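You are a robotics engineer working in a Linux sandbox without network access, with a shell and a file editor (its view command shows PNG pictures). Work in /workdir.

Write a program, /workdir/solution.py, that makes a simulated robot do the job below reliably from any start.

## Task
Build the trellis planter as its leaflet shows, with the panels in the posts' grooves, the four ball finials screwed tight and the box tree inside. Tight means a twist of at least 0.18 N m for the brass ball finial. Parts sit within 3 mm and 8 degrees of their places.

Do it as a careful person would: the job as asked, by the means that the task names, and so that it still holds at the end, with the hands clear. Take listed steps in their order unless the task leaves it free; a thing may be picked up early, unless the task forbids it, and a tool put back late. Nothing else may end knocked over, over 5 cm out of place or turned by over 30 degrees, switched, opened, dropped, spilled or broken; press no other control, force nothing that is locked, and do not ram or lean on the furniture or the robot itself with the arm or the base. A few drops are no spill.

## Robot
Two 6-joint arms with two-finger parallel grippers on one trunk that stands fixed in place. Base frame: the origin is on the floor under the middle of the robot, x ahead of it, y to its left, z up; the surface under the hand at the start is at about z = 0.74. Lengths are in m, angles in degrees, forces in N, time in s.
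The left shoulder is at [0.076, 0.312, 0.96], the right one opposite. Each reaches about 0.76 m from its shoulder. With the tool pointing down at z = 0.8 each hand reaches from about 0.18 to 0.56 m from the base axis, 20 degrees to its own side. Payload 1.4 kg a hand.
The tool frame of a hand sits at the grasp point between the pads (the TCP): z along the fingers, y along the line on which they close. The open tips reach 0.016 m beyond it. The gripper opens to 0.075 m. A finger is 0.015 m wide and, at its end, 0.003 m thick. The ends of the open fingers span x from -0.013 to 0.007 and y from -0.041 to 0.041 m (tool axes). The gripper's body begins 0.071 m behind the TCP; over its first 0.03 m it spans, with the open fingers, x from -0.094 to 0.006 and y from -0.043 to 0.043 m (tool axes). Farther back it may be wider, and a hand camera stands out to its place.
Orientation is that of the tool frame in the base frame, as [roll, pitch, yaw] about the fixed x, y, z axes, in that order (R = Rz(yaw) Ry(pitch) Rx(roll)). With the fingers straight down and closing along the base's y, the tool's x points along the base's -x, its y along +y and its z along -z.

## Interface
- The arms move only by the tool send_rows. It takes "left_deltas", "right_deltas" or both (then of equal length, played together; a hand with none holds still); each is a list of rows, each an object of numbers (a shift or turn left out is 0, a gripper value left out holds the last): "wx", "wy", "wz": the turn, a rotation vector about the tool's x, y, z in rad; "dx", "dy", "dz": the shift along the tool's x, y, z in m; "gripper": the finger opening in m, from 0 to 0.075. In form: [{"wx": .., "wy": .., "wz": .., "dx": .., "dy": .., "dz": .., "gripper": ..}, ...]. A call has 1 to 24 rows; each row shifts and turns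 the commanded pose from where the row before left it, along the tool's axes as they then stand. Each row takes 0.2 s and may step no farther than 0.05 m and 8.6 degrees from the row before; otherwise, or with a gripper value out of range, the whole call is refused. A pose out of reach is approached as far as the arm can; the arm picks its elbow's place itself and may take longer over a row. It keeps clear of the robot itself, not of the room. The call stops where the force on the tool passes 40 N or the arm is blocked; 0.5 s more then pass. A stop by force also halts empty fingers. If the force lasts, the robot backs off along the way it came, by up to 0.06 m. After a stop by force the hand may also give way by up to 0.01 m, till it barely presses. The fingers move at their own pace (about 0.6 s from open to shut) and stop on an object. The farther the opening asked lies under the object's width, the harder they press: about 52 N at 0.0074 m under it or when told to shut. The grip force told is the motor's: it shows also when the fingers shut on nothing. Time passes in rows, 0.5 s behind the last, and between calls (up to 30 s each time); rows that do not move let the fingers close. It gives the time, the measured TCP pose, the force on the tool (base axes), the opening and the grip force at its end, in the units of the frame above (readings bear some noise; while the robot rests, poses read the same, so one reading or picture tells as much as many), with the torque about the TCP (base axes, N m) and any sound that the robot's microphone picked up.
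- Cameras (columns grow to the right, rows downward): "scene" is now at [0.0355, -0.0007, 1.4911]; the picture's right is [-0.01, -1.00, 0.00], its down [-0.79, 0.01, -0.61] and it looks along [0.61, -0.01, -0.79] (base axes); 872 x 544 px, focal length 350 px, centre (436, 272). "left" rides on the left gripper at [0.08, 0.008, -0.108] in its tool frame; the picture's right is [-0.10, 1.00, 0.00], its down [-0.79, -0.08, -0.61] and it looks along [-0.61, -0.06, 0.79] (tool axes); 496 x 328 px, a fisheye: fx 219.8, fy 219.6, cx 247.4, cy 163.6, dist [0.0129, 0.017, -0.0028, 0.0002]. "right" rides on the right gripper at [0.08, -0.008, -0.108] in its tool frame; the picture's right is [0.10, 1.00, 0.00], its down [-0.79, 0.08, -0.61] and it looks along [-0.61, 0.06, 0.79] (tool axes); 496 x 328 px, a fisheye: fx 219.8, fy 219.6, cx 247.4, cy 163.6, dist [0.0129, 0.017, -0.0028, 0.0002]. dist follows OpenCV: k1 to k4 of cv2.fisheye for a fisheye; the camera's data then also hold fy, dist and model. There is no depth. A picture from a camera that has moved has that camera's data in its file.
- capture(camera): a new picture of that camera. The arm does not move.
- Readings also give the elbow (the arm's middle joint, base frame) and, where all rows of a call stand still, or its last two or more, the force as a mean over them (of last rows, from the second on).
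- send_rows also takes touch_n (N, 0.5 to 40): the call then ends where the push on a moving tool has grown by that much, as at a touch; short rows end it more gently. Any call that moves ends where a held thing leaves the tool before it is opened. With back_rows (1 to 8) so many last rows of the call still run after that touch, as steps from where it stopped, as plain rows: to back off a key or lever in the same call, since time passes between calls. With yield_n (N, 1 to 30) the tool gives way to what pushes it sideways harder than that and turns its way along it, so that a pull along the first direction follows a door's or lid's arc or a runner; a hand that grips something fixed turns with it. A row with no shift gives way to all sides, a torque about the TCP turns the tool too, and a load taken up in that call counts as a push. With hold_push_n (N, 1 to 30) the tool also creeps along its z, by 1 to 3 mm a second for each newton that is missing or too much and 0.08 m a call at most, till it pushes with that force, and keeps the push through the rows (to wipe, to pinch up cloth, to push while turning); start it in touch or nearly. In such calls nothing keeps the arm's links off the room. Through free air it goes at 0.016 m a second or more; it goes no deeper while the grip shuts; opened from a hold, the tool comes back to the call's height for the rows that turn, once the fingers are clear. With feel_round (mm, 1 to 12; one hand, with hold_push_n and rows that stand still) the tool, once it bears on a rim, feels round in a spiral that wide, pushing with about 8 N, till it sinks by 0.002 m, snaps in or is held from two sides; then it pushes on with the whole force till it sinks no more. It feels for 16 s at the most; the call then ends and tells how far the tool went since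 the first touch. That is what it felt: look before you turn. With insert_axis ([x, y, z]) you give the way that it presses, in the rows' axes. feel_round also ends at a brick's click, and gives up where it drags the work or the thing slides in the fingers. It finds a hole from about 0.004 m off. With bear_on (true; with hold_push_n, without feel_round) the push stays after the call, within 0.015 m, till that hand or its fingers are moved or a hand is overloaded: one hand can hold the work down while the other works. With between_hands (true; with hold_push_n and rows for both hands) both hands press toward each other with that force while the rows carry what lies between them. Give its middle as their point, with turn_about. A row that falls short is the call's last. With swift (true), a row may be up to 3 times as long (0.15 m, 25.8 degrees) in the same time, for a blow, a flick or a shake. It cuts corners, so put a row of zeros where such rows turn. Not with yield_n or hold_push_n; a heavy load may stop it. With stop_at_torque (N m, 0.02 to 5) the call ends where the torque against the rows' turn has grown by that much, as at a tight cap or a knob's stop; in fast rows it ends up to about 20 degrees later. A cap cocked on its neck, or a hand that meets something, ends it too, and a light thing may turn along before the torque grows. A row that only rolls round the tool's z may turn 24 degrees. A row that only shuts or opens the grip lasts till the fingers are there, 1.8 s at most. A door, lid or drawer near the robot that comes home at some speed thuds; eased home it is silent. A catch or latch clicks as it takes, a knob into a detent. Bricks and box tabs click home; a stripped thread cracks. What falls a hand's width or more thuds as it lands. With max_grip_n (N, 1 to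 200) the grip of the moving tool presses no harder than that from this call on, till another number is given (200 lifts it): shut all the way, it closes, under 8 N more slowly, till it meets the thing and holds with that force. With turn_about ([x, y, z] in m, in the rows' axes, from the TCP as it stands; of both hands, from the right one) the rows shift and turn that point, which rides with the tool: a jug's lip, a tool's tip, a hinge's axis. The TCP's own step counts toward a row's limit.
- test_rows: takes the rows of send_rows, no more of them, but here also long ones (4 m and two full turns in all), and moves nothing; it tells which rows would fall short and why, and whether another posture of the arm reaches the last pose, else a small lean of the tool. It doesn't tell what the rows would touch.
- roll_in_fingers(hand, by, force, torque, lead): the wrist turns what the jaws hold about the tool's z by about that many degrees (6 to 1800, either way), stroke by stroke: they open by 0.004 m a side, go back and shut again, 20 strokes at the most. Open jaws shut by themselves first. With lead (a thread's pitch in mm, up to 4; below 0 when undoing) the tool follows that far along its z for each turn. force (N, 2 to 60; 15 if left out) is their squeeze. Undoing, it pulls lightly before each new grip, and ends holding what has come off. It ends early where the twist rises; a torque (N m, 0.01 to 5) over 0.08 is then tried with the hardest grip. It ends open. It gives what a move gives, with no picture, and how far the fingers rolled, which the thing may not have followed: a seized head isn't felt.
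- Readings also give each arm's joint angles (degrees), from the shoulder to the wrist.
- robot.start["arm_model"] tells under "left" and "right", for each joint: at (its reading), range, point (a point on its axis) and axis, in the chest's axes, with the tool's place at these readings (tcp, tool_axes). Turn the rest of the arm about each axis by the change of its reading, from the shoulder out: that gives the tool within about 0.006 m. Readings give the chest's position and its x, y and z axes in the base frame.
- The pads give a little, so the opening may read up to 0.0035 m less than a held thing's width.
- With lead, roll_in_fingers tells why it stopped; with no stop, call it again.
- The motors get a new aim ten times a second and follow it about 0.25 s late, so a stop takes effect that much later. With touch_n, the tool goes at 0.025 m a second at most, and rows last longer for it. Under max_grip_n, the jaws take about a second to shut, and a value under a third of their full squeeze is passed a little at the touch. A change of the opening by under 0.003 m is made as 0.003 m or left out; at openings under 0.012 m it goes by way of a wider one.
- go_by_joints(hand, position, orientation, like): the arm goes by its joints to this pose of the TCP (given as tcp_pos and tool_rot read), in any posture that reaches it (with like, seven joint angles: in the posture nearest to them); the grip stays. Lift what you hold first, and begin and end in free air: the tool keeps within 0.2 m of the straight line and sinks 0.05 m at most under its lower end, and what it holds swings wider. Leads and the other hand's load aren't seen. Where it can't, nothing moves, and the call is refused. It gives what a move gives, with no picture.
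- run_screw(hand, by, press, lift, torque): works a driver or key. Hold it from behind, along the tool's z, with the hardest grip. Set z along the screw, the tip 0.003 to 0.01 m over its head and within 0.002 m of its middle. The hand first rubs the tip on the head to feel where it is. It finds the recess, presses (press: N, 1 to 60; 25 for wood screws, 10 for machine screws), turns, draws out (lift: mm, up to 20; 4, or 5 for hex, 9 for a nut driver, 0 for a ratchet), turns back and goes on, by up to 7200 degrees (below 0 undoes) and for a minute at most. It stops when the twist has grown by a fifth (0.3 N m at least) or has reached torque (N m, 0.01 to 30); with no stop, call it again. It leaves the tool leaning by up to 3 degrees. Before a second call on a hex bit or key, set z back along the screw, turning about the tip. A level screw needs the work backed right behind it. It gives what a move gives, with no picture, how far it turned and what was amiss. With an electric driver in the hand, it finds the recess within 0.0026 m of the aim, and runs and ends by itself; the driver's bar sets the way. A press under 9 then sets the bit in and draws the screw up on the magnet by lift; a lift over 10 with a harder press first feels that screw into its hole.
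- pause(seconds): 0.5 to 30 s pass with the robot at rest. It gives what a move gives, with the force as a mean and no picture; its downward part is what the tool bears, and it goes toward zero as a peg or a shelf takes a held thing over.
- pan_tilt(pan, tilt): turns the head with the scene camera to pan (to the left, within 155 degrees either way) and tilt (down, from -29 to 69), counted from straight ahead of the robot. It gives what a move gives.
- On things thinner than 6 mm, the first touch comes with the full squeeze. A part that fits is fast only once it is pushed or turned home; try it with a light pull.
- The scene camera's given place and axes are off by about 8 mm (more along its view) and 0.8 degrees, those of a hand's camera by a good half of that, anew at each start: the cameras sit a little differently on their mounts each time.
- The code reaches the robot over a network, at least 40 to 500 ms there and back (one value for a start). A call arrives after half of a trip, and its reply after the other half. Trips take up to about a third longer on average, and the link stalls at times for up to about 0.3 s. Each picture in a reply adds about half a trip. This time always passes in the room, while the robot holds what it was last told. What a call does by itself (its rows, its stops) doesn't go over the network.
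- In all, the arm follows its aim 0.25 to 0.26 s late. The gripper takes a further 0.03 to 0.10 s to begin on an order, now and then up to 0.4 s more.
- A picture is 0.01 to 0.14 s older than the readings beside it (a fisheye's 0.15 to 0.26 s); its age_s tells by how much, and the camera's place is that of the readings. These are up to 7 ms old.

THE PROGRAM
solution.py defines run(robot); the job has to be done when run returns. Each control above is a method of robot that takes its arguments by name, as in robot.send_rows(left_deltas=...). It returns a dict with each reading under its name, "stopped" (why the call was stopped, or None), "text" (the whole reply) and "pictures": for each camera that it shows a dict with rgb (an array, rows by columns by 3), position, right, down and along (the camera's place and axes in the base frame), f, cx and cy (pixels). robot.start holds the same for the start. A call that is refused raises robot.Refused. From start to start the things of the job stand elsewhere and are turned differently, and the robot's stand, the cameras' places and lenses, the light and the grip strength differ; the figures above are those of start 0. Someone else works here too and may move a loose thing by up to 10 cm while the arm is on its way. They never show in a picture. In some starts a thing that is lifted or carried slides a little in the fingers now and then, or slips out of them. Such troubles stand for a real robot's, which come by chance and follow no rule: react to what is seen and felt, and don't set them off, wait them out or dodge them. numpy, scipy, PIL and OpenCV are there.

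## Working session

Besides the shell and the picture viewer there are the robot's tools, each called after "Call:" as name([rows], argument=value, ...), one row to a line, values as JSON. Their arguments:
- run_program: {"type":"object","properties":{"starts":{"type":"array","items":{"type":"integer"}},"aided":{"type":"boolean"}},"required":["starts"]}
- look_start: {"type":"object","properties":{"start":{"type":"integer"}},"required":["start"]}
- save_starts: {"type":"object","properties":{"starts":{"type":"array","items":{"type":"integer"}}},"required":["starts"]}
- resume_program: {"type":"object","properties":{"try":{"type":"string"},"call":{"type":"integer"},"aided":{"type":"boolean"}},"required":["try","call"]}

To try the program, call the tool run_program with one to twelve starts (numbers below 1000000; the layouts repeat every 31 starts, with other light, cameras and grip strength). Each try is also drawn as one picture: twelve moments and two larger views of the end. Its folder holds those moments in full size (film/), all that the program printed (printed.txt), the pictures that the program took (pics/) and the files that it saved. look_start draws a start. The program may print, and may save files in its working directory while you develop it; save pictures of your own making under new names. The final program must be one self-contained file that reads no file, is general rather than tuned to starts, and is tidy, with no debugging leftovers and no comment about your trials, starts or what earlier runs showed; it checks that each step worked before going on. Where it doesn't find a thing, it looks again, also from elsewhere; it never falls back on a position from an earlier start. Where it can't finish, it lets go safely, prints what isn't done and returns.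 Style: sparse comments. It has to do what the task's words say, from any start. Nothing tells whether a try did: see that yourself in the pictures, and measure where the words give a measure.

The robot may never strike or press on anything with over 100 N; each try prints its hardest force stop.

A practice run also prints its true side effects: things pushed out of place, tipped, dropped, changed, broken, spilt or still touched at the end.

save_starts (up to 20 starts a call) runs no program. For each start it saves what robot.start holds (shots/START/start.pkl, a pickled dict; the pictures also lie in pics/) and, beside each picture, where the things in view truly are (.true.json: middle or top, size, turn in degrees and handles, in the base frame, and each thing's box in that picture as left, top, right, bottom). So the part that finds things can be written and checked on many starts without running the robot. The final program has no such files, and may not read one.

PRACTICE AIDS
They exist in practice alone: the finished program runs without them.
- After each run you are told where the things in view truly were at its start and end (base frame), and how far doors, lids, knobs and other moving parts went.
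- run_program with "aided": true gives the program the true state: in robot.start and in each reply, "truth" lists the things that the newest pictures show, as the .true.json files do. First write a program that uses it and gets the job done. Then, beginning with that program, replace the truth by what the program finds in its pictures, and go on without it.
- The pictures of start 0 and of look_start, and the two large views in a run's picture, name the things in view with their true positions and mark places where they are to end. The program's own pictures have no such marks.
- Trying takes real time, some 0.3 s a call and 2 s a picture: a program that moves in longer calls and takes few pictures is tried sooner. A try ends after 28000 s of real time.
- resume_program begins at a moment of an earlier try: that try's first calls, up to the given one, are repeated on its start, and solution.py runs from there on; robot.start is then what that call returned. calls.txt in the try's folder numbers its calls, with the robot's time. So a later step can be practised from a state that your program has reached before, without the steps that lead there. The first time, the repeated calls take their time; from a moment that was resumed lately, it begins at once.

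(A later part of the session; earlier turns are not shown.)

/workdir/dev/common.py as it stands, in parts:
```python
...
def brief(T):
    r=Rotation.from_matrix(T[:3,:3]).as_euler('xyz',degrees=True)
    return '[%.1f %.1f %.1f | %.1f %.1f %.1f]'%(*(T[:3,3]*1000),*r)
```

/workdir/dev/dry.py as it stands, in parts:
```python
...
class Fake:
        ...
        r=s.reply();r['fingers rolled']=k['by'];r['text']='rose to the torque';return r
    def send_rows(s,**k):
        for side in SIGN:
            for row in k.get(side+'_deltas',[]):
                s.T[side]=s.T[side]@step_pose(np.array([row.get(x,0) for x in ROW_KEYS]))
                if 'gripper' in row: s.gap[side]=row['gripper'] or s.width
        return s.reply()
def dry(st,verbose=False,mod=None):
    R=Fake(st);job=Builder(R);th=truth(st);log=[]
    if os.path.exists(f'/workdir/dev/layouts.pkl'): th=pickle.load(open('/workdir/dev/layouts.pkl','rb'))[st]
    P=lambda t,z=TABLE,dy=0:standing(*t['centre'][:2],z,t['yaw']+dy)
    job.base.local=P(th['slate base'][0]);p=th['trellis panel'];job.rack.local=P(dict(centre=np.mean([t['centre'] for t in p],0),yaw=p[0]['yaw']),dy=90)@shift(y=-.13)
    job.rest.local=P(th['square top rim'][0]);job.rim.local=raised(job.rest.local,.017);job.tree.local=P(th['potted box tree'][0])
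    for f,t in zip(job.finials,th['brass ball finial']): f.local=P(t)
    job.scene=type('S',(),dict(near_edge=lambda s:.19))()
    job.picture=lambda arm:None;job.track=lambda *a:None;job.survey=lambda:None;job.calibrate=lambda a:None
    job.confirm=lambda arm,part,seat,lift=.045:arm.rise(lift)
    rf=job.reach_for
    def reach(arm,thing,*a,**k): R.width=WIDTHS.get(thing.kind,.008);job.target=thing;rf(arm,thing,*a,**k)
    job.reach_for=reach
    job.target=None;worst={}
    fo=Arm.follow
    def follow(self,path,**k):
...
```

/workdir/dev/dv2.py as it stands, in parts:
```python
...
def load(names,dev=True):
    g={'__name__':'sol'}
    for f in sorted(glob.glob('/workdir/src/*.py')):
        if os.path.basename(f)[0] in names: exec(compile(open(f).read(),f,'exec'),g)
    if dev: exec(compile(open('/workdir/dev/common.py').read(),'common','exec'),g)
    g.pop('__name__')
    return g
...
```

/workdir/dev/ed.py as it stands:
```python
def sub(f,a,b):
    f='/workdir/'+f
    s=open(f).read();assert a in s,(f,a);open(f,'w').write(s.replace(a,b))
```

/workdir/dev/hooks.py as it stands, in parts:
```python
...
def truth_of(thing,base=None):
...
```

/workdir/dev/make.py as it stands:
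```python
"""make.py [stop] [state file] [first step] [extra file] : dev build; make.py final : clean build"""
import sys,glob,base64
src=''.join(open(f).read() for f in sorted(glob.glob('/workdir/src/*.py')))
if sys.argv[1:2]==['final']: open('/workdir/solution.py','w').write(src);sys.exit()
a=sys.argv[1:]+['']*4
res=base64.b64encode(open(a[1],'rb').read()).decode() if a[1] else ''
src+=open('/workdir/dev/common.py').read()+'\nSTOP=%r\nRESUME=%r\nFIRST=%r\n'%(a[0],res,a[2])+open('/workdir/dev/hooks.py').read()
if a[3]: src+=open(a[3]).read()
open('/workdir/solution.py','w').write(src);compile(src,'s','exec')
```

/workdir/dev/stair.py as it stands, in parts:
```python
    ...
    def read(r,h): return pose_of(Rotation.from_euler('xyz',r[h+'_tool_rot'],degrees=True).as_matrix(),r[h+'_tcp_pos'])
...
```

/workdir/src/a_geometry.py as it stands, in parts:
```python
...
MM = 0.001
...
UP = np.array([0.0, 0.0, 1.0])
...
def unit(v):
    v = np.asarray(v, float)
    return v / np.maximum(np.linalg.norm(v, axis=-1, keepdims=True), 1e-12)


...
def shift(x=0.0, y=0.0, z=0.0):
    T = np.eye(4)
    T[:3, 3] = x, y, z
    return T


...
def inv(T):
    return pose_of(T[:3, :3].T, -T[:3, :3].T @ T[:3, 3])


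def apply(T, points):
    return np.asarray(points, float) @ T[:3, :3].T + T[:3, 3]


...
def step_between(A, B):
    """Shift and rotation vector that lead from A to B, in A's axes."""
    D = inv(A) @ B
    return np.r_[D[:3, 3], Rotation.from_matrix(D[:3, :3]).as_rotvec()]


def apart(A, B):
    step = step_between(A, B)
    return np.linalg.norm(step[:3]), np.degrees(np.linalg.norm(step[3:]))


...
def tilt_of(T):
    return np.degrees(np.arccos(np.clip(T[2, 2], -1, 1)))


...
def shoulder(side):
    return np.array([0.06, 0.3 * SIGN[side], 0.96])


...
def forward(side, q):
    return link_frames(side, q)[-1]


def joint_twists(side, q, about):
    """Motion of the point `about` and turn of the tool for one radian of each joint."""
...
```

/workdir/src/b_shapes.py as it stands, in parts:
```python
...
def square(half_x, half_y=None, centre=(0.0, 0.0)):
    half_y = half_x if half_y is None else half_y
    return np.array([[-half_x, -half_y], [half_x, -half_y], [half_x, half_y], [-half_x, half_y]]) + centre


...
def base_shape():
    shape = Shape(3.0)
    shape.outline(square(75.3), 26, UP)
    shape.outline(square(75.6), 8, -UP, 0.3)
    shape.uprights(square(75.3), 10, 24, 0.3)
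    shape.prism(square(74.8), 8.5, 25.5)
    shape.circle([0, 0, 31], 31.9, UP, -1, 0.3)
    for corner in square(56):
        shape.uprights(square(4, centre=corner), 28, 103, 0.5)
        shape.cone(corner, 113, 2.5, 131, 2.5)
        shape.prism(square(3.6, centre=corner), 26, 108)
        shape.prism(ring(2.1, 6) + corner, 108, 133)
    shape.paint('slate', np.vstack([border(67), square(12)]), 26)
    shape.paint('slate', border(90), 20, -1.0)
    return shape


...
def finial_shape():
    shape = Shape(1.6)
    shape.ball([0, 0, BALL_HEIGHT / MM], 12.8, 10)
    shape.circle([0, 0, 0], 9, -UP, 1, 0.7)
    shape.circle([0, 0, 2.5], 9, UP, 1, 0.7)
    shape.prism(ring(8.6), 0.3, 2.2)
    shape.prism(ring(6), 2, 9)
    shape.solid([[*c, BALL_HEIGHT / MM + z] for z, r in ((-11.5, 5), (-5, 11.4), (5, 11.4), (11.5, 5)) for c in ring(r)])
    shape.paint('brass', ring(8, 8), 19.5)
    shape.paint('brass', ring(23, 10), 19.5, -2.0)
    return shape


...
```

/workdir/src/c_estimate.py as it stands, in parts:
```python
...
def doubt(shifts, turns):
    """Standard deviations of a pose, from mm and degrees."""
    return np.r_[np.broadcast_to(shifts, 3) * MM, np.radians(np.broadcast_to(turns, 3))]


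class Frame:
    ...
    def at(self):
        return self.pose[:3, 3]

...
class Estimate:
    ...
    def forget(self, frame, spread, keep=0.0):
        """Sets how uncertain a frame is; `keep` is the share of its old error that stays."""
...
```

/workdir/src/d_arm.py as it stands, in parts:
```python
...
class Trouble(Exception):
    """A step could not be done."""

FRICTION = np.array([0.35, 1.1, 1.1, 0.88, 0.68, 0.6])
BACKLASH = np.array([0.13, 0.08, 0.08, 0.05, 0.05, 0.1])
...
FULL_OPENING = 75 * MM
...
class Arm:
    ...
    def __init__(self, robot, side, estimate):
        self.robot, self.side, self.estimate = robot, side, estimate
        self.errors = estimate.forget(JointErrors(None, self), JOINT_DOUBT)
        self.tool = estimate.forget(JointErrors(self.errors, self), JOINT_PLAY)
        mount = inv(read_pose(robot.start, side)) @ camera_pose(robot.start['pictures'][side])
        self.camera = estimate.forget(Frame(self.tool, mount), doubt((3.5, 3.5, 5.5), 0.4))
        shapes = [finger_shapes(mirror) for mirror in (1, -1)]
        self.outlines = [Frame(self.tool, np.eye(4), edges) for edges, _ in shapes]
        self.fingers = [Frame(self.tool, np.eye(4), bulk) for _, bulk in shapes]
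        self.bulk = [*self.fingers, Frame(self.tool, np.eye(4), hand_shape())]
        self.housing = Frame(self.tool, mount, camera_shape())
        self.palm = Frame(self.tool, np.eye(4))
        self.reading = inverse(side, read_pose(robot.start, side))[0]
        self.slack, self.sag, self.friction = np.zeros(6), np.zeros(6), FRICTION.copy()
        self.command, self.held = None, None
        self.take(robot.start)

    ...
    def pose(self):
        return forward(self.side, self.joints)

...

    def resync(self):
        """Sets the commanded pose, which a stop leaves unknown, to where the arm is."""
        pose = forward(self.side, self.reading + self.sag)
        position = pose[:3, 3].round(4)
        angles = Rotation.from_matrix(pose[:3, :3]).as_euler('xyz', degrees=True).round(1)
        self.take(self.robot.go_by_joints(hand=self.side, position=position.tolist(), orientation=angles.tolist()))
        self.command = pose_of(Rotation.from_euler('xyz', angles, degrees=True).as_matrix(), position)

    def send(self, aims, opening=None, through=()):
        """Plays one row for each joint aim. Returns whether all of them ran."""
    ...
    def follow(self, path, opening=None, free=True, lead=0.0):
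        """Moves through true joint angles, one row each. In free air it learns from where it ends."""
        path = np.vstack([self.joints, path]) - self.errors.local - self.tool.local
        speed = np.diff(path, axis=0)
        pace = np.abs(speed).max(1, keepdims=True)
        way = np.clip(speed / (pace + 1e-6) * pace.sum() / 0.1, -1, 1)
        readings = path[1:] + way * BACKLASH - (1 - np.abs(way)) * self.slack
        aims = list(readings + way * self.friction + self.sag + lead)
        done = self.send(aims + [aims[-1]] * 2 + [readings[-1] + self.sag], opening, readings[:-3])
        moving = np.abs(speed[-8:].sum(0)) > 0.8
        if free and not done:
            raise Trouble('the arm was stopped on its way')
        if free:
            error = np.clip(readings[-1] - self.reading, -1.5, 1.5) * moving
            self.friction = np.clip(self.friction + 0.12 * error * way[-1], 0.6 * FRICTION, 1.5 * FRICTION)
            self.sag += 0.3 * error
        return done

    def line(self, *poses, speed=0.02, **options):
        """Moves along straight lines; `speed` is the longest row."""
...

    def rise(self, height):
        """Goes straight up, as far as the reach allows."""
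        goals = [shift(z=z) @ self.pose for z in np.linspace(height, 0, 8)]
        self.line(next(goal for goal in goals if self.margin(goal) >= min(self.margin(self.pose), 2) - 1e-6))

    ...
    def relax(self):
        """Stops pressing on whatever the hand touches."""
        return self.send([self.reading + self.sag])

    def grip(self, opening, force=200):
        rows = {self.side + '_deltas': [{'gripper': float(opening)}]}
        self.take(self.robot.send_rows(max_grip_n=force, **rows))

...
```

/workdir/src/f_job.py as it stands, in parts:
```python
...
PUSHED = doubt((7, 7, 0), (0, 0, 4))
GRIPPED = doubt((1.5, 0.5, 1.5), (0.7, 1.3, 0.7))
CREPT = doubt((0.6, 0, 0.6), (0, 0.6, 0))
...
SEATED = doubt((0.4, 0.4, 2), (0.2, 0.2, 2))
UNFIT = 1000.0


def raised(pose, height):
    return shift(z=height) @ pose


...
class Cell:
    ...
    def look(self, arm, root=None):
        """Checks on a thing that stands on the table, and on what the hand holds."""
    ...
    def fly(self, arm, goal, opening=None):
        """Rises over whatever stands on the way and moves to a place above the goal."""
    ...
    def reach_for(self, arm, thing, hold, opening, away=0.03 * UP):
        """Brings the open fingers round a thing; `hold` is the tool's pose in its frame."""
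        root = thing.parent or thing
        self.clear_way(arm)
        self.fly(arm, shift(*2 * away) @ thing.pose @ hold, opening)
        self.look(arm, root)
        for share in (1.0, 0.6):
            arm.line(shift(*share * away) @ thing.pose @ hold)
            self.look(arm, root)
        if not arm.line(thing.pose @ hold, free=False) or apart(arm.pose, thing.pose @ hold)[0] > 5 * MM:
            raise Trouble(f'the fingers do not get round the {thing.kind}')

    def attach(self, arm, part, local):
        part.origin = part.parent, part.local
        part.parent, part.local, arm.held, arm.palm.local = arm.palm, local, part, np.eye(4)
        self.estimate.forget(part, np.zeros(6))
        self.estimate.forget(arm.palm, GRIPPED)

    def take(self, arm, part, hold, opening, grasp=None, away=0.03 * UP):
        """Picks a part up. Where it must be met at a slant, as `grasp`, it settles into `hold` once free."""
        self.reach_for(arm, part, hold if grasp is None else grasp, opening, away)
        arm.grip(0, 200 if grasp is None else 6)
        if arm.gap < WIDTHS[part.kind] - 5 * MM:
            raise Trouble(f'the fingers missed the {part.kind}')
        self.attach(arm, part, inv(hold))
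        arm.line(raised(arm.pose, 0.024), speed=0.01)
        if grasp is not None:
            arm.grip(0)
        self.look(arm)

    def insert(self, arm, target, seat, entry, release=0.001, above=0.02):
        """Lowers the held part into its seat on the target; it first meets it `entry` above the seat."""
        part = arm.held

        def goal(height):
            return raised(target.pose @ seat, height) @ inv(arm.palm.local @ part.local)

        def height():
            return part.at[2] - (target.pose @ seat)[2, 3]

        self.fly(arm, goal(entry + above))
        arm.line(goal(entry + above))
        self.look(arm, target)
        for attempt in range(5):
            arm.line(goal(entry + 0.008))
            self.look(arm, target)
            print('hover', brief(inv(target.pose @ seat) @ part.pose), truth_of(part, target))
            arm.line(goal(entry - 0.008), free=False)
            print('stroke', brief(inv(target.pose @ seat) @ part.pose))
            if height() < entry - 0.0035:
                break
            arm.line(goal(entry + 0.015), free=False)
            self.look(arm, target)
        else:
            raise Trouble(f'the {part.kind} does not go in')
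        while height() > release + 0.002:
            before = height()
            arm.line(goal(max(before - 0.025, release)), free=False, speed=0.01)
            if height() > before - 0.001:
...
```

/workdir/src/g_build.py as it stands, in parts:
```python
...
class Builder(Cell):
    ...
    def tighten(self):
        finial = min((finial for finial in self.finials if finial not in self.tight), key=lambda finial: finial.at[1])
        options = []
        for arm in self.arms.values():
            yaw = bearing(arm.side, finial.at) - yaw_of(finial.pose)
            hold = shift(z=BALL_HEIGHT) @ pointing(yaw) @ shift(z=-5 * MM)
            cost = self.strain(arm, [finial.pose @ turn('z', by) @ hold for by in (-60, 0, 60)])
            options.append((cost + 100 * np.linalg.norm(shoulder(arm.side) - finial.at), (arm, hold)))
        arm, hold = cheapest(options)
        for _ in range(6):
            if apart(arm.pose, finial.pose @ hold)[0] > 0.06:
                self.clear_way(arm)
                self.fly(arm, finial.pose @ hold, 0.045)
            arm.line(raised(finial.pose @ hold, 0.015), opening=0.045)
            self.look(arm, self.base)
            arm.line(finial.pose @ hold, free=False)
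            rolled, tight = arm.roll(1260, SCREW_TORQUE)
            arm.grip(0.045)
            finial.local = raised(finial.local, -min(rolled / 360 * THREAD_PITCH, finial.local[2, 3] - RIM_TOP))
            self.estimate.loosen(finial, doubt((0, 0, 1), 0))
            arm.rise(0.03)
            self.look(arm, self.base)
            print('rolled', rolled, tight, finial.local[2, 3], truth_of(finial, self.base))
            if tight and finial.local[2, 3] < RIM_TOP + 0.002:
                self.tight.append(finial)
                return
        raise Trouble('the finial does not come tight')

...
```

Call:
run_program(starts=[29,0])

```text
start 29: the program ran to its end; ended at 844 s after 341 calls; force stops 0; side effects: none; picture: runs/022_start29/film.png
truly, at the start (base frame, m): slate base middle [0.618, 0.016, 0.807], turned -79.0 degrees; grooved corner post middle [0.494, 0.182, 0.791], turned -66.0 degrees; trellis panel middle [0.441, 0.301, 0.792], turned -66.0 degrees; grooved corner post middle [0.547, 0.206, 0.791], turned 24.0 degrees; trellis panel middle [0.494, 0.324, 0.792], turned -66.0 degrees; grooved corner post middle [0.6, 0.229, 0.791], turned 114.0 degrees; trellis panel middle [0.547, 0.348, 0.792], turned -66.0 degrees; grooved corner post middle [0.653, 0.253, 0.791], turned -156.0 degrees; trellis panel middle [0.6, 0.371, 0.792], turned -66.0 degrees; square top rim middle [0.459, -0.166, 0.762], turned -87.0 degrees; potted box tree middle [0.69, -0.146, 0.838], turned -75.0 degrees; brass ball finial middle [0.346, -0.287, 0.756], turned -105.0 degrees; brass ball finial middle [0.396, -0.387, 0.756], turned -64.0 degrees; brass ball finial middle [0.542, -0.316, 0.756], turned -78.0 degrees; brass ball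 finial middle [0.588, -0.374, 0.756], turned -79.0 degrees; glass drip pan middle [0.483, 0.555, 0.75], turned -90.0 degrees
truly, at the end (base frame, m): slate base middle [0.618, 0.016, 0.807], turned -79.0 degrees; grooved corner post middle [0.494, 0.182, 0.791], turned -66.0 degrees; trellis panel middle [0.441, 0.301, 0.792], turned -66.0 degrees; grooved corner post middle [0.547, 0.206, 0.791], turned 24.0 degrees; trellis panel middle [0.494, 0.324, 0.792], turned -66.0 degrees; grooved corner post middle [0.6, 0.229, 0.791], turned 114.0 degrees; trellis panel middle [0.547, 0.348, 0.792], turned -66.0 degrees; grooved corner post middle [0.653, 0.253, 0.791], turned -156.0 degrees; trellis panel middle [0.6, 0.371, 0.792], turned -66.0 degrees; square top rim middle [0.459, -0.166, 0.762], turned -87.0 degrees; potted box tree middle [0.69, -0.146, 0.838], turned -75.0 degrees; brass ball finial middle [0.346, -0.287, 0.756], turned -105.0 degrees; brass ball finial middle [0.396, -0.387, 0.756], turned -64.0 degrees; brass ball finial middle [0.542, -0.316, 0.756], turned -78.0 degrees; brass ball finial middle [0.588, -0.374, 0.756], turned -79.0 degrees; panel rack middle [0.543, 0.286, 0.753], turned -66.0 degrees
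  1 mean [-2.72  0.72 -3.31  0.07  0.04  0.6   0.02  0.01 -0.04] sd [0.84 1.08 1.32 0.11 0.25 0.33 0.26 0.1  0.13]
  2 mean [-2.66  0.34 -3.06  0.15 -0.01  0.62 -0.08  0.06  0.06] sd [0.8  1.1  0.85 0.17 0.17 0.24 0.15 0.1  0.16]
  3 mean [-2.07  0.11 -2.34  0.12 -0.01  0.48 -0.06  0.04 -0.  ] sd [0.6  0.42 0.89 0.1  0.16 0.24 0.22 0.08 0.09]
  6 mean [-1.79  0.14 -2.05  0.08 -0.01  0.43 -0.07 -0.01  0.01] sd [0.49 0.63 1.07 0.1  0.19 0.19 0.2  0.13 0.13]
 12 mean [-1.95  0.2  -2.58  0.1  -0.02  0.56 -0.16  0.01  0.01] sd [0.48 0.59 0.65 0.07 0.12 0.14 0.15 0.13 0.14]
  e mean [-1.81  0.32 -2.3   0.08 -0.06  0.51 -0.13  0.03  0.03] sd [0.66 0.74 1.07 0.07 0.23 0.17 0.14 0.1  0.1 ]
  d mean [-1.69  0.12 -2.34  0.09 -0.02  0.49 -0.16  0.02  0.05] sd [0.5  0.62 1.08 0.08 0.22 0.18 0.21 0.09 0.11]
  a mean [-2.33  0.35 -2.32  0.09 -0.14  0.58 -0.09  0.02  0.  ] sd [0.59 0.97 0.97 0.14 0.23 0.24 0.24 0.12 0.17]

start 0: the program ran to its end; ended at 823 s after 341 calls; force stops 0; side effects: none; picture: runs/022_start0/film.png
truly, at the start (base frame, m): slate base middle [0.524, 0.031, 0.807], turned -89.0 degrees; grooved corner post middle [0.454, 0.304, 0.791], turned -100.0 degrees; trellis panel middle [0.477, 0.432, 0.792], turned -100.0 degrees; grooved corner post middle [0.511, 0.294, 0.791], turned -10.0 degrees; trellis panel middle [0.534, 0.422, 0.792], turned -100.0 degrees; grooved corner post middle [0.568, 0.284, 0.791], turned 80.0 degrees; trellis panel middle [0.591, 0.412, 0.792], turned -100.0 degrees; grooved corner post middle [0.625, 0.273, 0.791], turned 170.0 degrees; trellis panel middle [0.648, 0.401, 0.792], turned -100.0 degrees; square top rim middle [0.46, -0.157, 0.762], turned -99.0 degrees; potted box tree middle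 [0.645, -0.251, 0.838], turned -94.0 degrees; brass ball finial middle [0.429, -0.28, 0.756], turned -66.0 degrees; brass ball finial middle [0.335, -0.364, 0.756], turned -105.0 degrees; brass ball finial middle [0.52, -0.306, 0.756], turned -75.0 degrees; brass ball finial middle [0.53, -0.382, 0.756], turned -115.0 degrees; glass drip pan middle [0.433, 0.555, 0.75], turned -90.0 degrees
truly, at the end (base frame, m): slate base middle [0.524, 0.031, 0.807], turned -89.0 degrees; grooved corner post middle [0.454, 0.304, 0.791], turned -100.0 degrees; trellis panel middle [0.477, 0.432, 0.792], turned -100.0 degrees; grooved corner post middle [0.511, 0.294, 0.791], turned -10.0 degrees; trellis panel middle [0.534, 0.422, 0.792], turned -100.0 degrees; grooved corner post middle [0.568, 0.284, 0.791], turned 80.0 degrees; trellis panel middle [0.591, 0.412, 0.792], turned -100.0 degrees; grooved corner post middle [0.625, 0.273, 0.791], turned 170.0 degrees; trellis panel middle [0.648, 0.401, 0.792], turned -100.0 degrees; square top rim middle [0.46, -0.157, 0.762], turned -99.0 degrees; potted box tree middle [0.645, -0.251, 0.838], turned -94.0 degrees; brass ball finial middle [0.429, -0.28, 0.756], turned -66.0 degrees; brass ball finial middle [0.335, -0.364, 0.756], turned -105.0 degrees; brass ball finial middle [0.52, -0.306, 0.756], turned -75.0 degrees; brass ball finial middle [0.53, -0.382, 0.756], turned -115.0 degrees; panel rack middle [0.553, 0.363, 0.753], turned -100.0 degrees
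  1 mean [-1.75  0.71 -2.5  -0.02  0.4   0.01  0.44 -0.    0.05] sd [0.97 0.89 1.65 0.11 0.29 0.32 0.23 0.11 0.13]
  2 mean [-1.31  0.84 -2.19 -0.06  0.42 -0.03  0.4   0.   -0.02] sd [0.86 0.87 1.13 0.16 0.25 0.25 0.2  0.16 0.16]
  3 mean [-1.2   0.4  -2.05 -0.02  0.4  -0.04  0.33 -0.04  0.06] sd [0.65 0.7  1.37 0.11 0.24 0.23 0.16 0.08 0.2 ]
  6 mean [-0.86  0.29 -1.57  0.01  0.39 -0.14  0.37  0.01  0.01] sd [0.62 0.47 1.34 0.09 0.28 0.24 0.24 0.07 0.13]
 12 mean [-0.85  0.35 -1.87 -0.    0.45 -0.13  0.36 -0.   -0.02] sd [0.43 0.51 1.06 0.09 0.25 0.2  0.21 0.14 0.13]
  e mean [-0.95  0.3  -1.87 -0.    0.4  -0.08  0.33 -0.04 -0.02] sd [0.49 0.75 1.18 0.09 0.23 0.17 0.16 0.08 0.14]
  d mean [-0.83  0.38 -1.94 -0.02  0.4  -0.06  0.29 -0.03 -0.02] sd [0.49 0.69 1.37 0.08 0.25 0.21 0.2  0.07 0.17]
  a mean [-1.42  0.44 -1.81 -0.01  0.25  0.04  0.31 -0.02  0.04] sd [0.72 0.68 1.23 0.1  0.21 0.24 0.25 0.09 0.18]
```

```bash
cd /workdir/dev && python - <<'E'
import pickle,numpy as np
np.set_printoptions(precision=2,suppress=True,linewidth=200,floatmode='fixed',sign=' ')
R=pickle.load(open('/tmp/R.pkl','rb'))
for r in [r for r in R if r['run']=='020_start9left'][20:62]:
    print('%-6s'%r['held'],'%2d'%r['rows'],'q',r['q'][1:4].round(0),'total',r['total'][1:4],'last',r['last'][1:4],'lag',r['lag'][1:4],'err',r['err'][1:4])
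E
```

```text
post    5 q [   7.00  101.00   65.00] total [ 0.26  1.68 -2.35] last [ 0.06  0.33 -0.47] lag [ 0.55  1.23 -1.08] err [ 0.39 -0.75  0.57]
None    6 q [  10.00  114.00   49.00] total [-4.16 -6.13 10.28] last [-0.15 -0.32  0.47] lag [-1.36 -0.95  0.66] err [ 0.16 -0.11 -0.06]
None    5 q [   8.00  109.00   55.00] total [-1.63 -4.37  6.00] last [-0.09 -0.31  0.40] lag [-1.48 -0.89  0.46] err [ 0.21 -0.13  0.16]
None   11 q [ 33.00  75.00  69.00] total [ 24.36 -33.46  13.50] last [ 0.44 -0.61  0.25] lag [ 1.06 -0.99  0.38] err [-0.19  0.03  0.18]
None    6 q [ 35.00  85.00  56.00] total [  3.07   9.92 -13.03] last [ 0.21  0.36 -0.57] lag [ 1.31  0.61 -0.80] err [-0.36  0.22  0.01]
None    6 q [ 36.00  87.00  54.00] total [ 1.02  1.56 -2.60] last [ 0.18  0.25 -0.43] lag [ 1.23  0.73 -0.69] err [-0.11  0.01 -0.12]
post    6 q [ 35.00  87.00  55.00] total [-1.91 -2.65  4.56] last [-0.08 -0.13  0.21] lag [-1.59 -1.34  0.91] err [ 0.35  0.33 -0.40]
post   10 q [ 32.00  63.00  82.00] total [ -4.09 -23.97  28.06] last [ 0.09 -0.77  0.68] lag [ 0.74 -0.96  0.62] err [ 0.36 -0.19  0.06]
post   14 q [ 26.00  71.00  73.00] total [-5.65  8.40 -9.23] last [-0.08  0.11 -0.12] lag [-1.71  1.30 -1.07] err [ 0.26 -0.59  0.35]
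post    5 q [ 26.00  73.00  72.00] total [-0.41  2.30 -1.90] last [-0.08  0.45 -0.38] lag [-1.21  0.18 -0.38] err [-0.35  0.79 -0.51]
post    5 q [ 26.00  76.00  69.00] total [-0.03  2.17 -2.32] last [ 0.00  0.42 -0.46] lag [-0.25  0.72 -0.83] err [ 0.00 -0.09  0.16]
None    6 q [ 28.00  89.00  54.00] total [-3.01 -6.11  9.12] last [-0.11 -0.32  0.43] lag [-1.17 -1.40  0.71] err [-0.38  0.32 -0.10]
None    5 q [ 26.00  85.00  59.00] total [-0.99 -4.20  5.19] last [-0.05 -0.30  0.35] lag [-1.67 -0.88  0.49] err [ 0.27 -0.35  0.16]
None   15 q [ 49.00  48.00  80.00] total [ 22.50 -37.01  21.45] last [ 0.28 -0.45  0.26] lag [ 1.70 -1.58  0.82] err [-0.78  0.51 -0.23]
None    7 q [ 49.00  62.00  66.00] total [  1.06  13.48 -14.05] last [ 0.12  0.33 -0.43] lag [ 1.38  0.54 -0.51] err [-0.13  0.04 -0.19]
None    5 q [ 49.00  64.00  64.00] total [ 0.36  2.19 -2.39] last [ 0.08  0.42 -0.47] lag [ 1.31  0.63 -0.54] err [ 0.01 -0.06 -0.11]
post    6 q [ 49.00  64.00  65.00] total [-1.24 -3.30  4.55] last [-0.05 -0.17  0.22] lag [-1.94 -0.80  0.43] err [ 0.60 -0.48  0.30]
post   11 q [ 31.00  64.00  82.00] total [-18.50   1.19  17.27] last [-0.23 -0.19  0.42] lag [-1.41 -1.45  0.93] err [-0.25  0.37 -0.33]
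post   19 q [ 26.00  71.00  74.00] total [-4.37  6.77 -7.90] last [-0.04  0.06 -0.07] lag [-1.38  0.46 -0.43] err [-0.17  0.15 -0.19]
post    5 q [ 26.00  73.00  72.00] total [ 0.01  1.60 -1.40] last [ 0.01  0.31 -0.28] lag [ 0.44  0.26 -0.35] err [-0.08  0.30 -0.21]
post    5 q [ 26.00  76.00  70.00] total [ 0.01  2.34 -2.29] last [ 0.01  0.46 -0.45] lag [ 0.67  0.66 -0.66] err [-0.02 -0.23  0.18]
None    6 q [ 28.00  89.00  55.00] total [-3.00 -6.14  9.13] last [-0.11 -0.33  0.43] lag [-1.44 -1.51  1.15] err [-0.04  0.24 -0.41]
None    5 q [ 26.00  85.00  60.00] total [-1.02 -4.33  5.36] last [-0.05 -0.31  0.36] lag [-1.67 -1.12  0.62] err [ 0.20 -0.26  0.30]
None   11 q [ 55.00  38.00  68.00] total [ 28.32 -46.84   7.60] last [ 0.51 -0.85  0.14] lag [ 1.85 -1.95  1.31] err [-0.62  0.69 -0.52]
None    7 q [ 54.00  54.00  52.00] total [ -0.53  15.63 -14.98] last [ 0.08  0.37 -0.44] lag [ 1.36  0.69 -0.68] err [ 0.15 -0.28  0.25]
None    5 q [ 54.00  57.00  50.00] total [ 0.01  2.61 -2.75] last [ 0.02  0.50 -0.54] lag [ 1.07 -0.12 -0.15] err [ 0.11  0.64 -0.41]
post    6 q [ 54.00  55.00  52.00] total [-0.99 -3.66  4.65] last [-0.03 -0.19  0.22] lag [-1.97 -1.19  0.66] err [ 0.54 -0.41  0.39]
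post   10 q [ 53.00  27.00  81.00] total [ -1.57 -27.64  29.22] last [ 0.55 -1.71  1.17] lag [ 1.14 -1.64  0.87] err [ 0.23  0.21  0.01]
post   18 q [ 39.00  52.00  75.00] total [-14.37  24.80  -6.04] last [-0.14  0.24 -0.06] lag [-1.63  0.61 -0.76] err [-0.09 -0.33  0.30]
post    5 q [ 38.00  54.00  73.00] total [-0.39  2.67 -2.15] last [-0.07  0.51 -0.42] lag [-1.63  0.39 -0.41] err [-0.05  0.03 -0.18]
post    5 q [ 38.00  58.00  70.00] total [-0.77  3.93 -3.24] last [-0.13  0.75 -0.63] lag [-1.55  0.38 -0.50] err [-0.14  0.03 -0.02]
None    6 q [ 37.00  74.00  54.00] total [-2.24 -6.72  8.96] last [-0.07 -0.36  0.43] lag [-1.54 -1.40  1.08] err [-0.15 -0.08 -0.24]
None    5 q [ 37.00  69.00  59.00] total [-0.46 -4.24  4.70] last [-0.02 -0.30  0.32] lag [-1.47 -1.44  0.90] err [-0.16 -0.01  0.04]
None   16 q [  16.00  100.00   65.00] total [-20.99  30.41   5.65] last [-0.24  0.34  0.06] lag [-1.08  0.06  1.22] err [-0.55  0.35 -0.30]
None    6 q [  20.00  108.00   53.00] total [  4.80   7.70 -11.66] last [ 0.28  0.29 -0.53] lag [ 1.07  0.45 -0.29] err [ 0.45 -0.19 -0.14]
None    5 q [  21.00  109.00   50.00] total [ 0.45  1.73 -2.31] last [ 0.10  0.34 -0.46] lag [ 0.97  0.65 -0.53] err [ 0.36 -0.31  0.16]
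panel   6 q [  21.00  108.00   51.00] total [-2.46 -2.63  5.09] last [-0.10 -0.13  0.24] lag [-1.53 -1.15  0.76] err [ 0.06 -0.26  0.28]
panel  10 q [ 15.00  86.00  79.00] total [ -5.44 -22.11  27.56] last [ 0.02 -0.62  0.60] lag [ 0.97 -1.38  1.01] err [ 0.35  0.08 -0.08]
panel  24 q [ 36.00  56.00  82.00] total [ 20.29 -29.99   2.30] last [ 0.14 -0.21  0.02] lag [ 1.58 -1.67  0.89] err [-0.42  0.32  0.10]
panel   5 q [ 35.00  64.00  74.00] total [-0.74  7.88 -7.15] last [-0.01  0.47 -0.45] lag [-1.48  0.37 -0.36] err [-0.02  0.07 -0.08]
panel   5 q [ 35.00  67.00  72.00] total [-0.17  2.93 -2.80] last [-0.02  0.57 -0.55] lag [-1.51  0.53 -0.43] err [ 0.01 -0.12  0.02]
panel   5 q [ 35.00  68.00  71.00] total [-0.33  2.16 -2.08] last [-0.06  0.42 -0.41] lag [-1.52  0.45 -0.38] err [ 0.02  0.01 -0.04]
```

```bash
cd /workdir && python - <<'E'
import sys;sys.path.insert(0,'dev')
from ed import sub
sub('src/b_shapes.py','12.8, 10)','13.25, 10)')
sub('src/b_shapes.py','square(75.3)','square(75.6)')
sub('src/b_shapes.py','square(75.6), 8, -UP','square(75.8), 8, -UP')
f='src/d_arm.py'
sub(f,'FRICTION = np.array([0.35, 1.1, 1.1, 0.88, 0.68, 0.6])','''FRICTION = np.array([0.4, 1.25, 0.95, 0.8, 0.7, 0.62])
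STIFFNESS = np.array([80.0, 80, 80, 10, 10, 10])''')
sub(f,'''        self.command, self.held = None, None
''','''        self.command, self.held, self.load = None, None, 0.0
''')
sub(f,'''    def resync(self):''','''    def droop(self, q):
        """How far above these joint angles the motors must aim to hold the arm and its load there."""
        if not self.load:
            return self.sag
        centre = apply(forward(self.side, q) @ inv(self.pose), self.held.at)
        return self.sag + np.degrees(9.81 * self.load * joint_twists(self.side, q, centre)[2] / STIFFNESS)

    def drag(self, q):
        """How far friction holds each joint back; at the shoulder it grows with the reach."""
        reach = np.linalg.norm((forward(self.side, q)[:3, 3] - shoulder(self.side))[:2])
        return self.friction * [1, 0.4 + 2 * reach, 1, 1, 1, 1]

    def resync(self):''')
sub(f,'forward(self.side, self.reading + self.sag)','forward(self.side, self.reading + self.droop(self.joints))')
sub(f,'''        aims = list(readings + way * self.friction + self.sag + lead)
        done = self.send(aims + [aims[-1]] * 2 + [readings[-1] + self.sag], opening, readings[:-3])''','''        aims = [q + sense * self.drag(q) + self.droop(q) + lead for q, sense in zip(readings, way)]
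        done = self.send(aims + [aims[-1]] * 2 + [readings[-1] + self.droop(readings[-1])], opening, readings[:-3])''')
sub(f,'0.12 * error * way[-1]','0.08 * error * way[-1]')
sub(f,'self.sag += 0.3 * error','self.sag += 0.15 * error')
sub(f,'return self.send([self.reading + self.sag])','return self.send([self.reading + self.droop(self.joints)])')
sub(f,'''    def rise(self, height):''','''    def settle(self, goal):
        """Moves to a pose at which the hand may touch something. Returns how far from it it stays."""
        for _ in range(3):
            if not self.line(goal, free=False) or not 2 * MM < apart(self.pose, goal)[0] < 9 * MM:
                break
        return apart(self.pose, goal)[0]

    def rise(self, height):''')
sub(f,'''    def grip(self, opening''','''    def feel(self):
        """Presses straight down and feels round for a hole. Returns whether it ended in one."""
        reply = self.robot.send_rows(hold_push_n=6, feel_round=4, insert_axis=(-self.pose[2, :3]).round(3).tolist(),
                                     **{self.side + '_deltas': [{'dz': 0.0}] * 3})
        self.take(reply)
        self.resync()
        return 'it sank' in (reply['stopped'] or '')

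    def grip(self, opening''')
f='src/f_job.py'
sub(f,'''        if not arm.line(thing.pose @ hold, free=False) or apart(arm.pose, thing.pose @ hold)[0] > 5 * MM:''','''        if arm.settle(thing.pose @ hold) > 5 * MM:''')
s=open(f).read();a=s.index('    def take(self, arm, part');
s=s[:a]+'''    def take(self, arm, part, hold, opening, grasp=None, away=0.03 * UP):
        """Picks a part up. Where it must be met at a slant, as `grasp`, it settles into `hold` once free."""
        meet = hold if grasp is None else grasp
        self.reach_for(arm, part, meet, opening, away)
        x, _, z = step_between(arm.pose, part.pose @ meet)[:3]
        arm.grip(0, 200 if grasp is None else 6)
        if arm.gap < WIDTHS[part.kind] - 5 * MM:
            raise Trouble(f'the fingers missed the {part.kind}')
        self.attach(arm, part, shift(x, 0, z) @ inv(hold))
        arm.load = MASSES[part.kind]
        arm.line(raised(arm.pose, 0.024), speed=0.01)
        if grasp is not None:
            arm.grip(0)
        self.look(arm)

    def insert(self, arm, target, seat, entry, release=0.001, above=0.02):
        """Lowers the held part into its seat on the target; it first meets it `entry` above the seat."""
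        part, aside = arm.held, np.eye(4)

        def goal(height):
            return aside @ raised(target.pose @ seat, height) @ inv(arm.palm.local @ part.local)

        def height():
            return part.at[2] - (target.pose @ seat)[2, 3]

        def lowered():
            arm.line(goal(max(entry - 0.01, -0.001)), free=False)
            print('stroke', brief(inv(target.pose @ seat) @ part.pose))
            if part.kind == 'finial':
                felt = arm.feel()
                self.look(arm, target)
                print('felt', felt, brief(inv(target.pose @ seat) @ part.pose), truth_of(part, target))
                return felt and height() < entry - 0.002
            self.look(arm, target)
            print('seen', brief(inv(target.pose @ seat) @ part.pose), truth_of(part, target))
            if height() > entry - 0.004 or tilt_of(part.pose) > 4:
                return False
            while height() > release + 0.002:
                before = height()
                arm.line(goal(max(before - 0.025, release)), free=False, speed=0.01)
                if height() > before - 0.001:
                    break
            print('down', brief(inv(target.pose @ seat) @ part.pose))
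            return height() < release + 0.008

        self.fly(arm, goal(entry + above))
        arm.line(goal(entry + above))
        self.look(arm, target)
        ahead = unit((part.at - arm.camera.at) * [1, 1, 0])
        for along, across in TRIAL_OFFSETS * CLEARANCES[part.kind]:
            aside = shift(*along * ahead + across * np.cross(UP, ahead))
            arm.line(goal(entry + 0.008))
            self.look(arm, target)
            print('hover', along, across, brief(inv(target.pose @ seat) @ part.pose), truth_of(part, target))
            if lowered():
                return self.let_go(arm, target, seat)
            arm.rise(entry + 0.016 - height(), free=False)
            self.look(arm, target)
        raise Trouble(f'the {part.kind} does not go in')

    def let_go(self, arm, target, seat, spread=SEATED, opening=0.0):
        part, arm.load = arm.held, 0.0
        arm.relax()
        arm.grip(np.clip(arm.gap + 0.016, opening, FULL_OPENING))
        part.parent, part.local, arm.held = target, seat, None
        self.estimate.forget(part, spread)
'''
s=s.replace('UNFIT = 1000.0\n','''UNFIT = 1000.0
WIDTHS = {'post': 24 * MM, 'panel': 6 * MM, 'rim': 27 * MM, 'finial': 26 * MM, 'tree': 54 * MM}
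MASSES = {'post': 0.025, 'panel': 0.02, 'rim': 0.08, 'finial': 0.07, 'tree': 0.3}
CLEARANCES = {'post': 2.3 * MM, 'panel': 1.3 * MM, 'rim': 1.3 * MM, 'finial': 1.5 * MM, 'tree': 2.5 * MM}
TRIAL_OFFSETS = np.array([(0, 0), (1, 0), (-1, 0), (0, 0), (2, 0), (0, 1), (0, -1), (-2, 0), (1, 1), (1, -1), (-1, 1), (-1, -1)])
''').replace('GRIPPED = doubt((1.5, 0.5, 1.5)','GRIPPED = doubt((1.2, 0.5, 1.2)')
open(f,'w').write(s)
sub('src/d_arm.py','def rise(self, height):','def rise(self, height, **options):')
sub('src/d_arm.py',' - 1e-6))',' - 1e-6), **options)')
sub('src/g_build.py','''            arm.line(finial.pose @ hold, free=False)
''','''            arm.settle(finial.pose @ hold)
''')
sub('dev/dry.py',"    def send_rows(s,**k):\n","    def send_rows(s,**k):\n        if 'feel_round' in k: return dict(s.reply(),stopped='it sank')\n")
sub('dev/dry.py',"    job.scene=","    for k in MASSES: MASSES[k]=1e-9\n    job.scene=")
E
cd dev; python dry.py 3 7 2>&1 | tail; cd ..; python dev/make.py
```

```text
3 calls 352 base [0.32 0.02] pulls 2 | 3 3 3 5 2 3 2 2 0 0 3 5 5 2 |  
7 calls 340 base [0.32 0.03] pulls 1 | 3 3 3 5 2 2 2 4 1 0 4 5 11 1 |  
```

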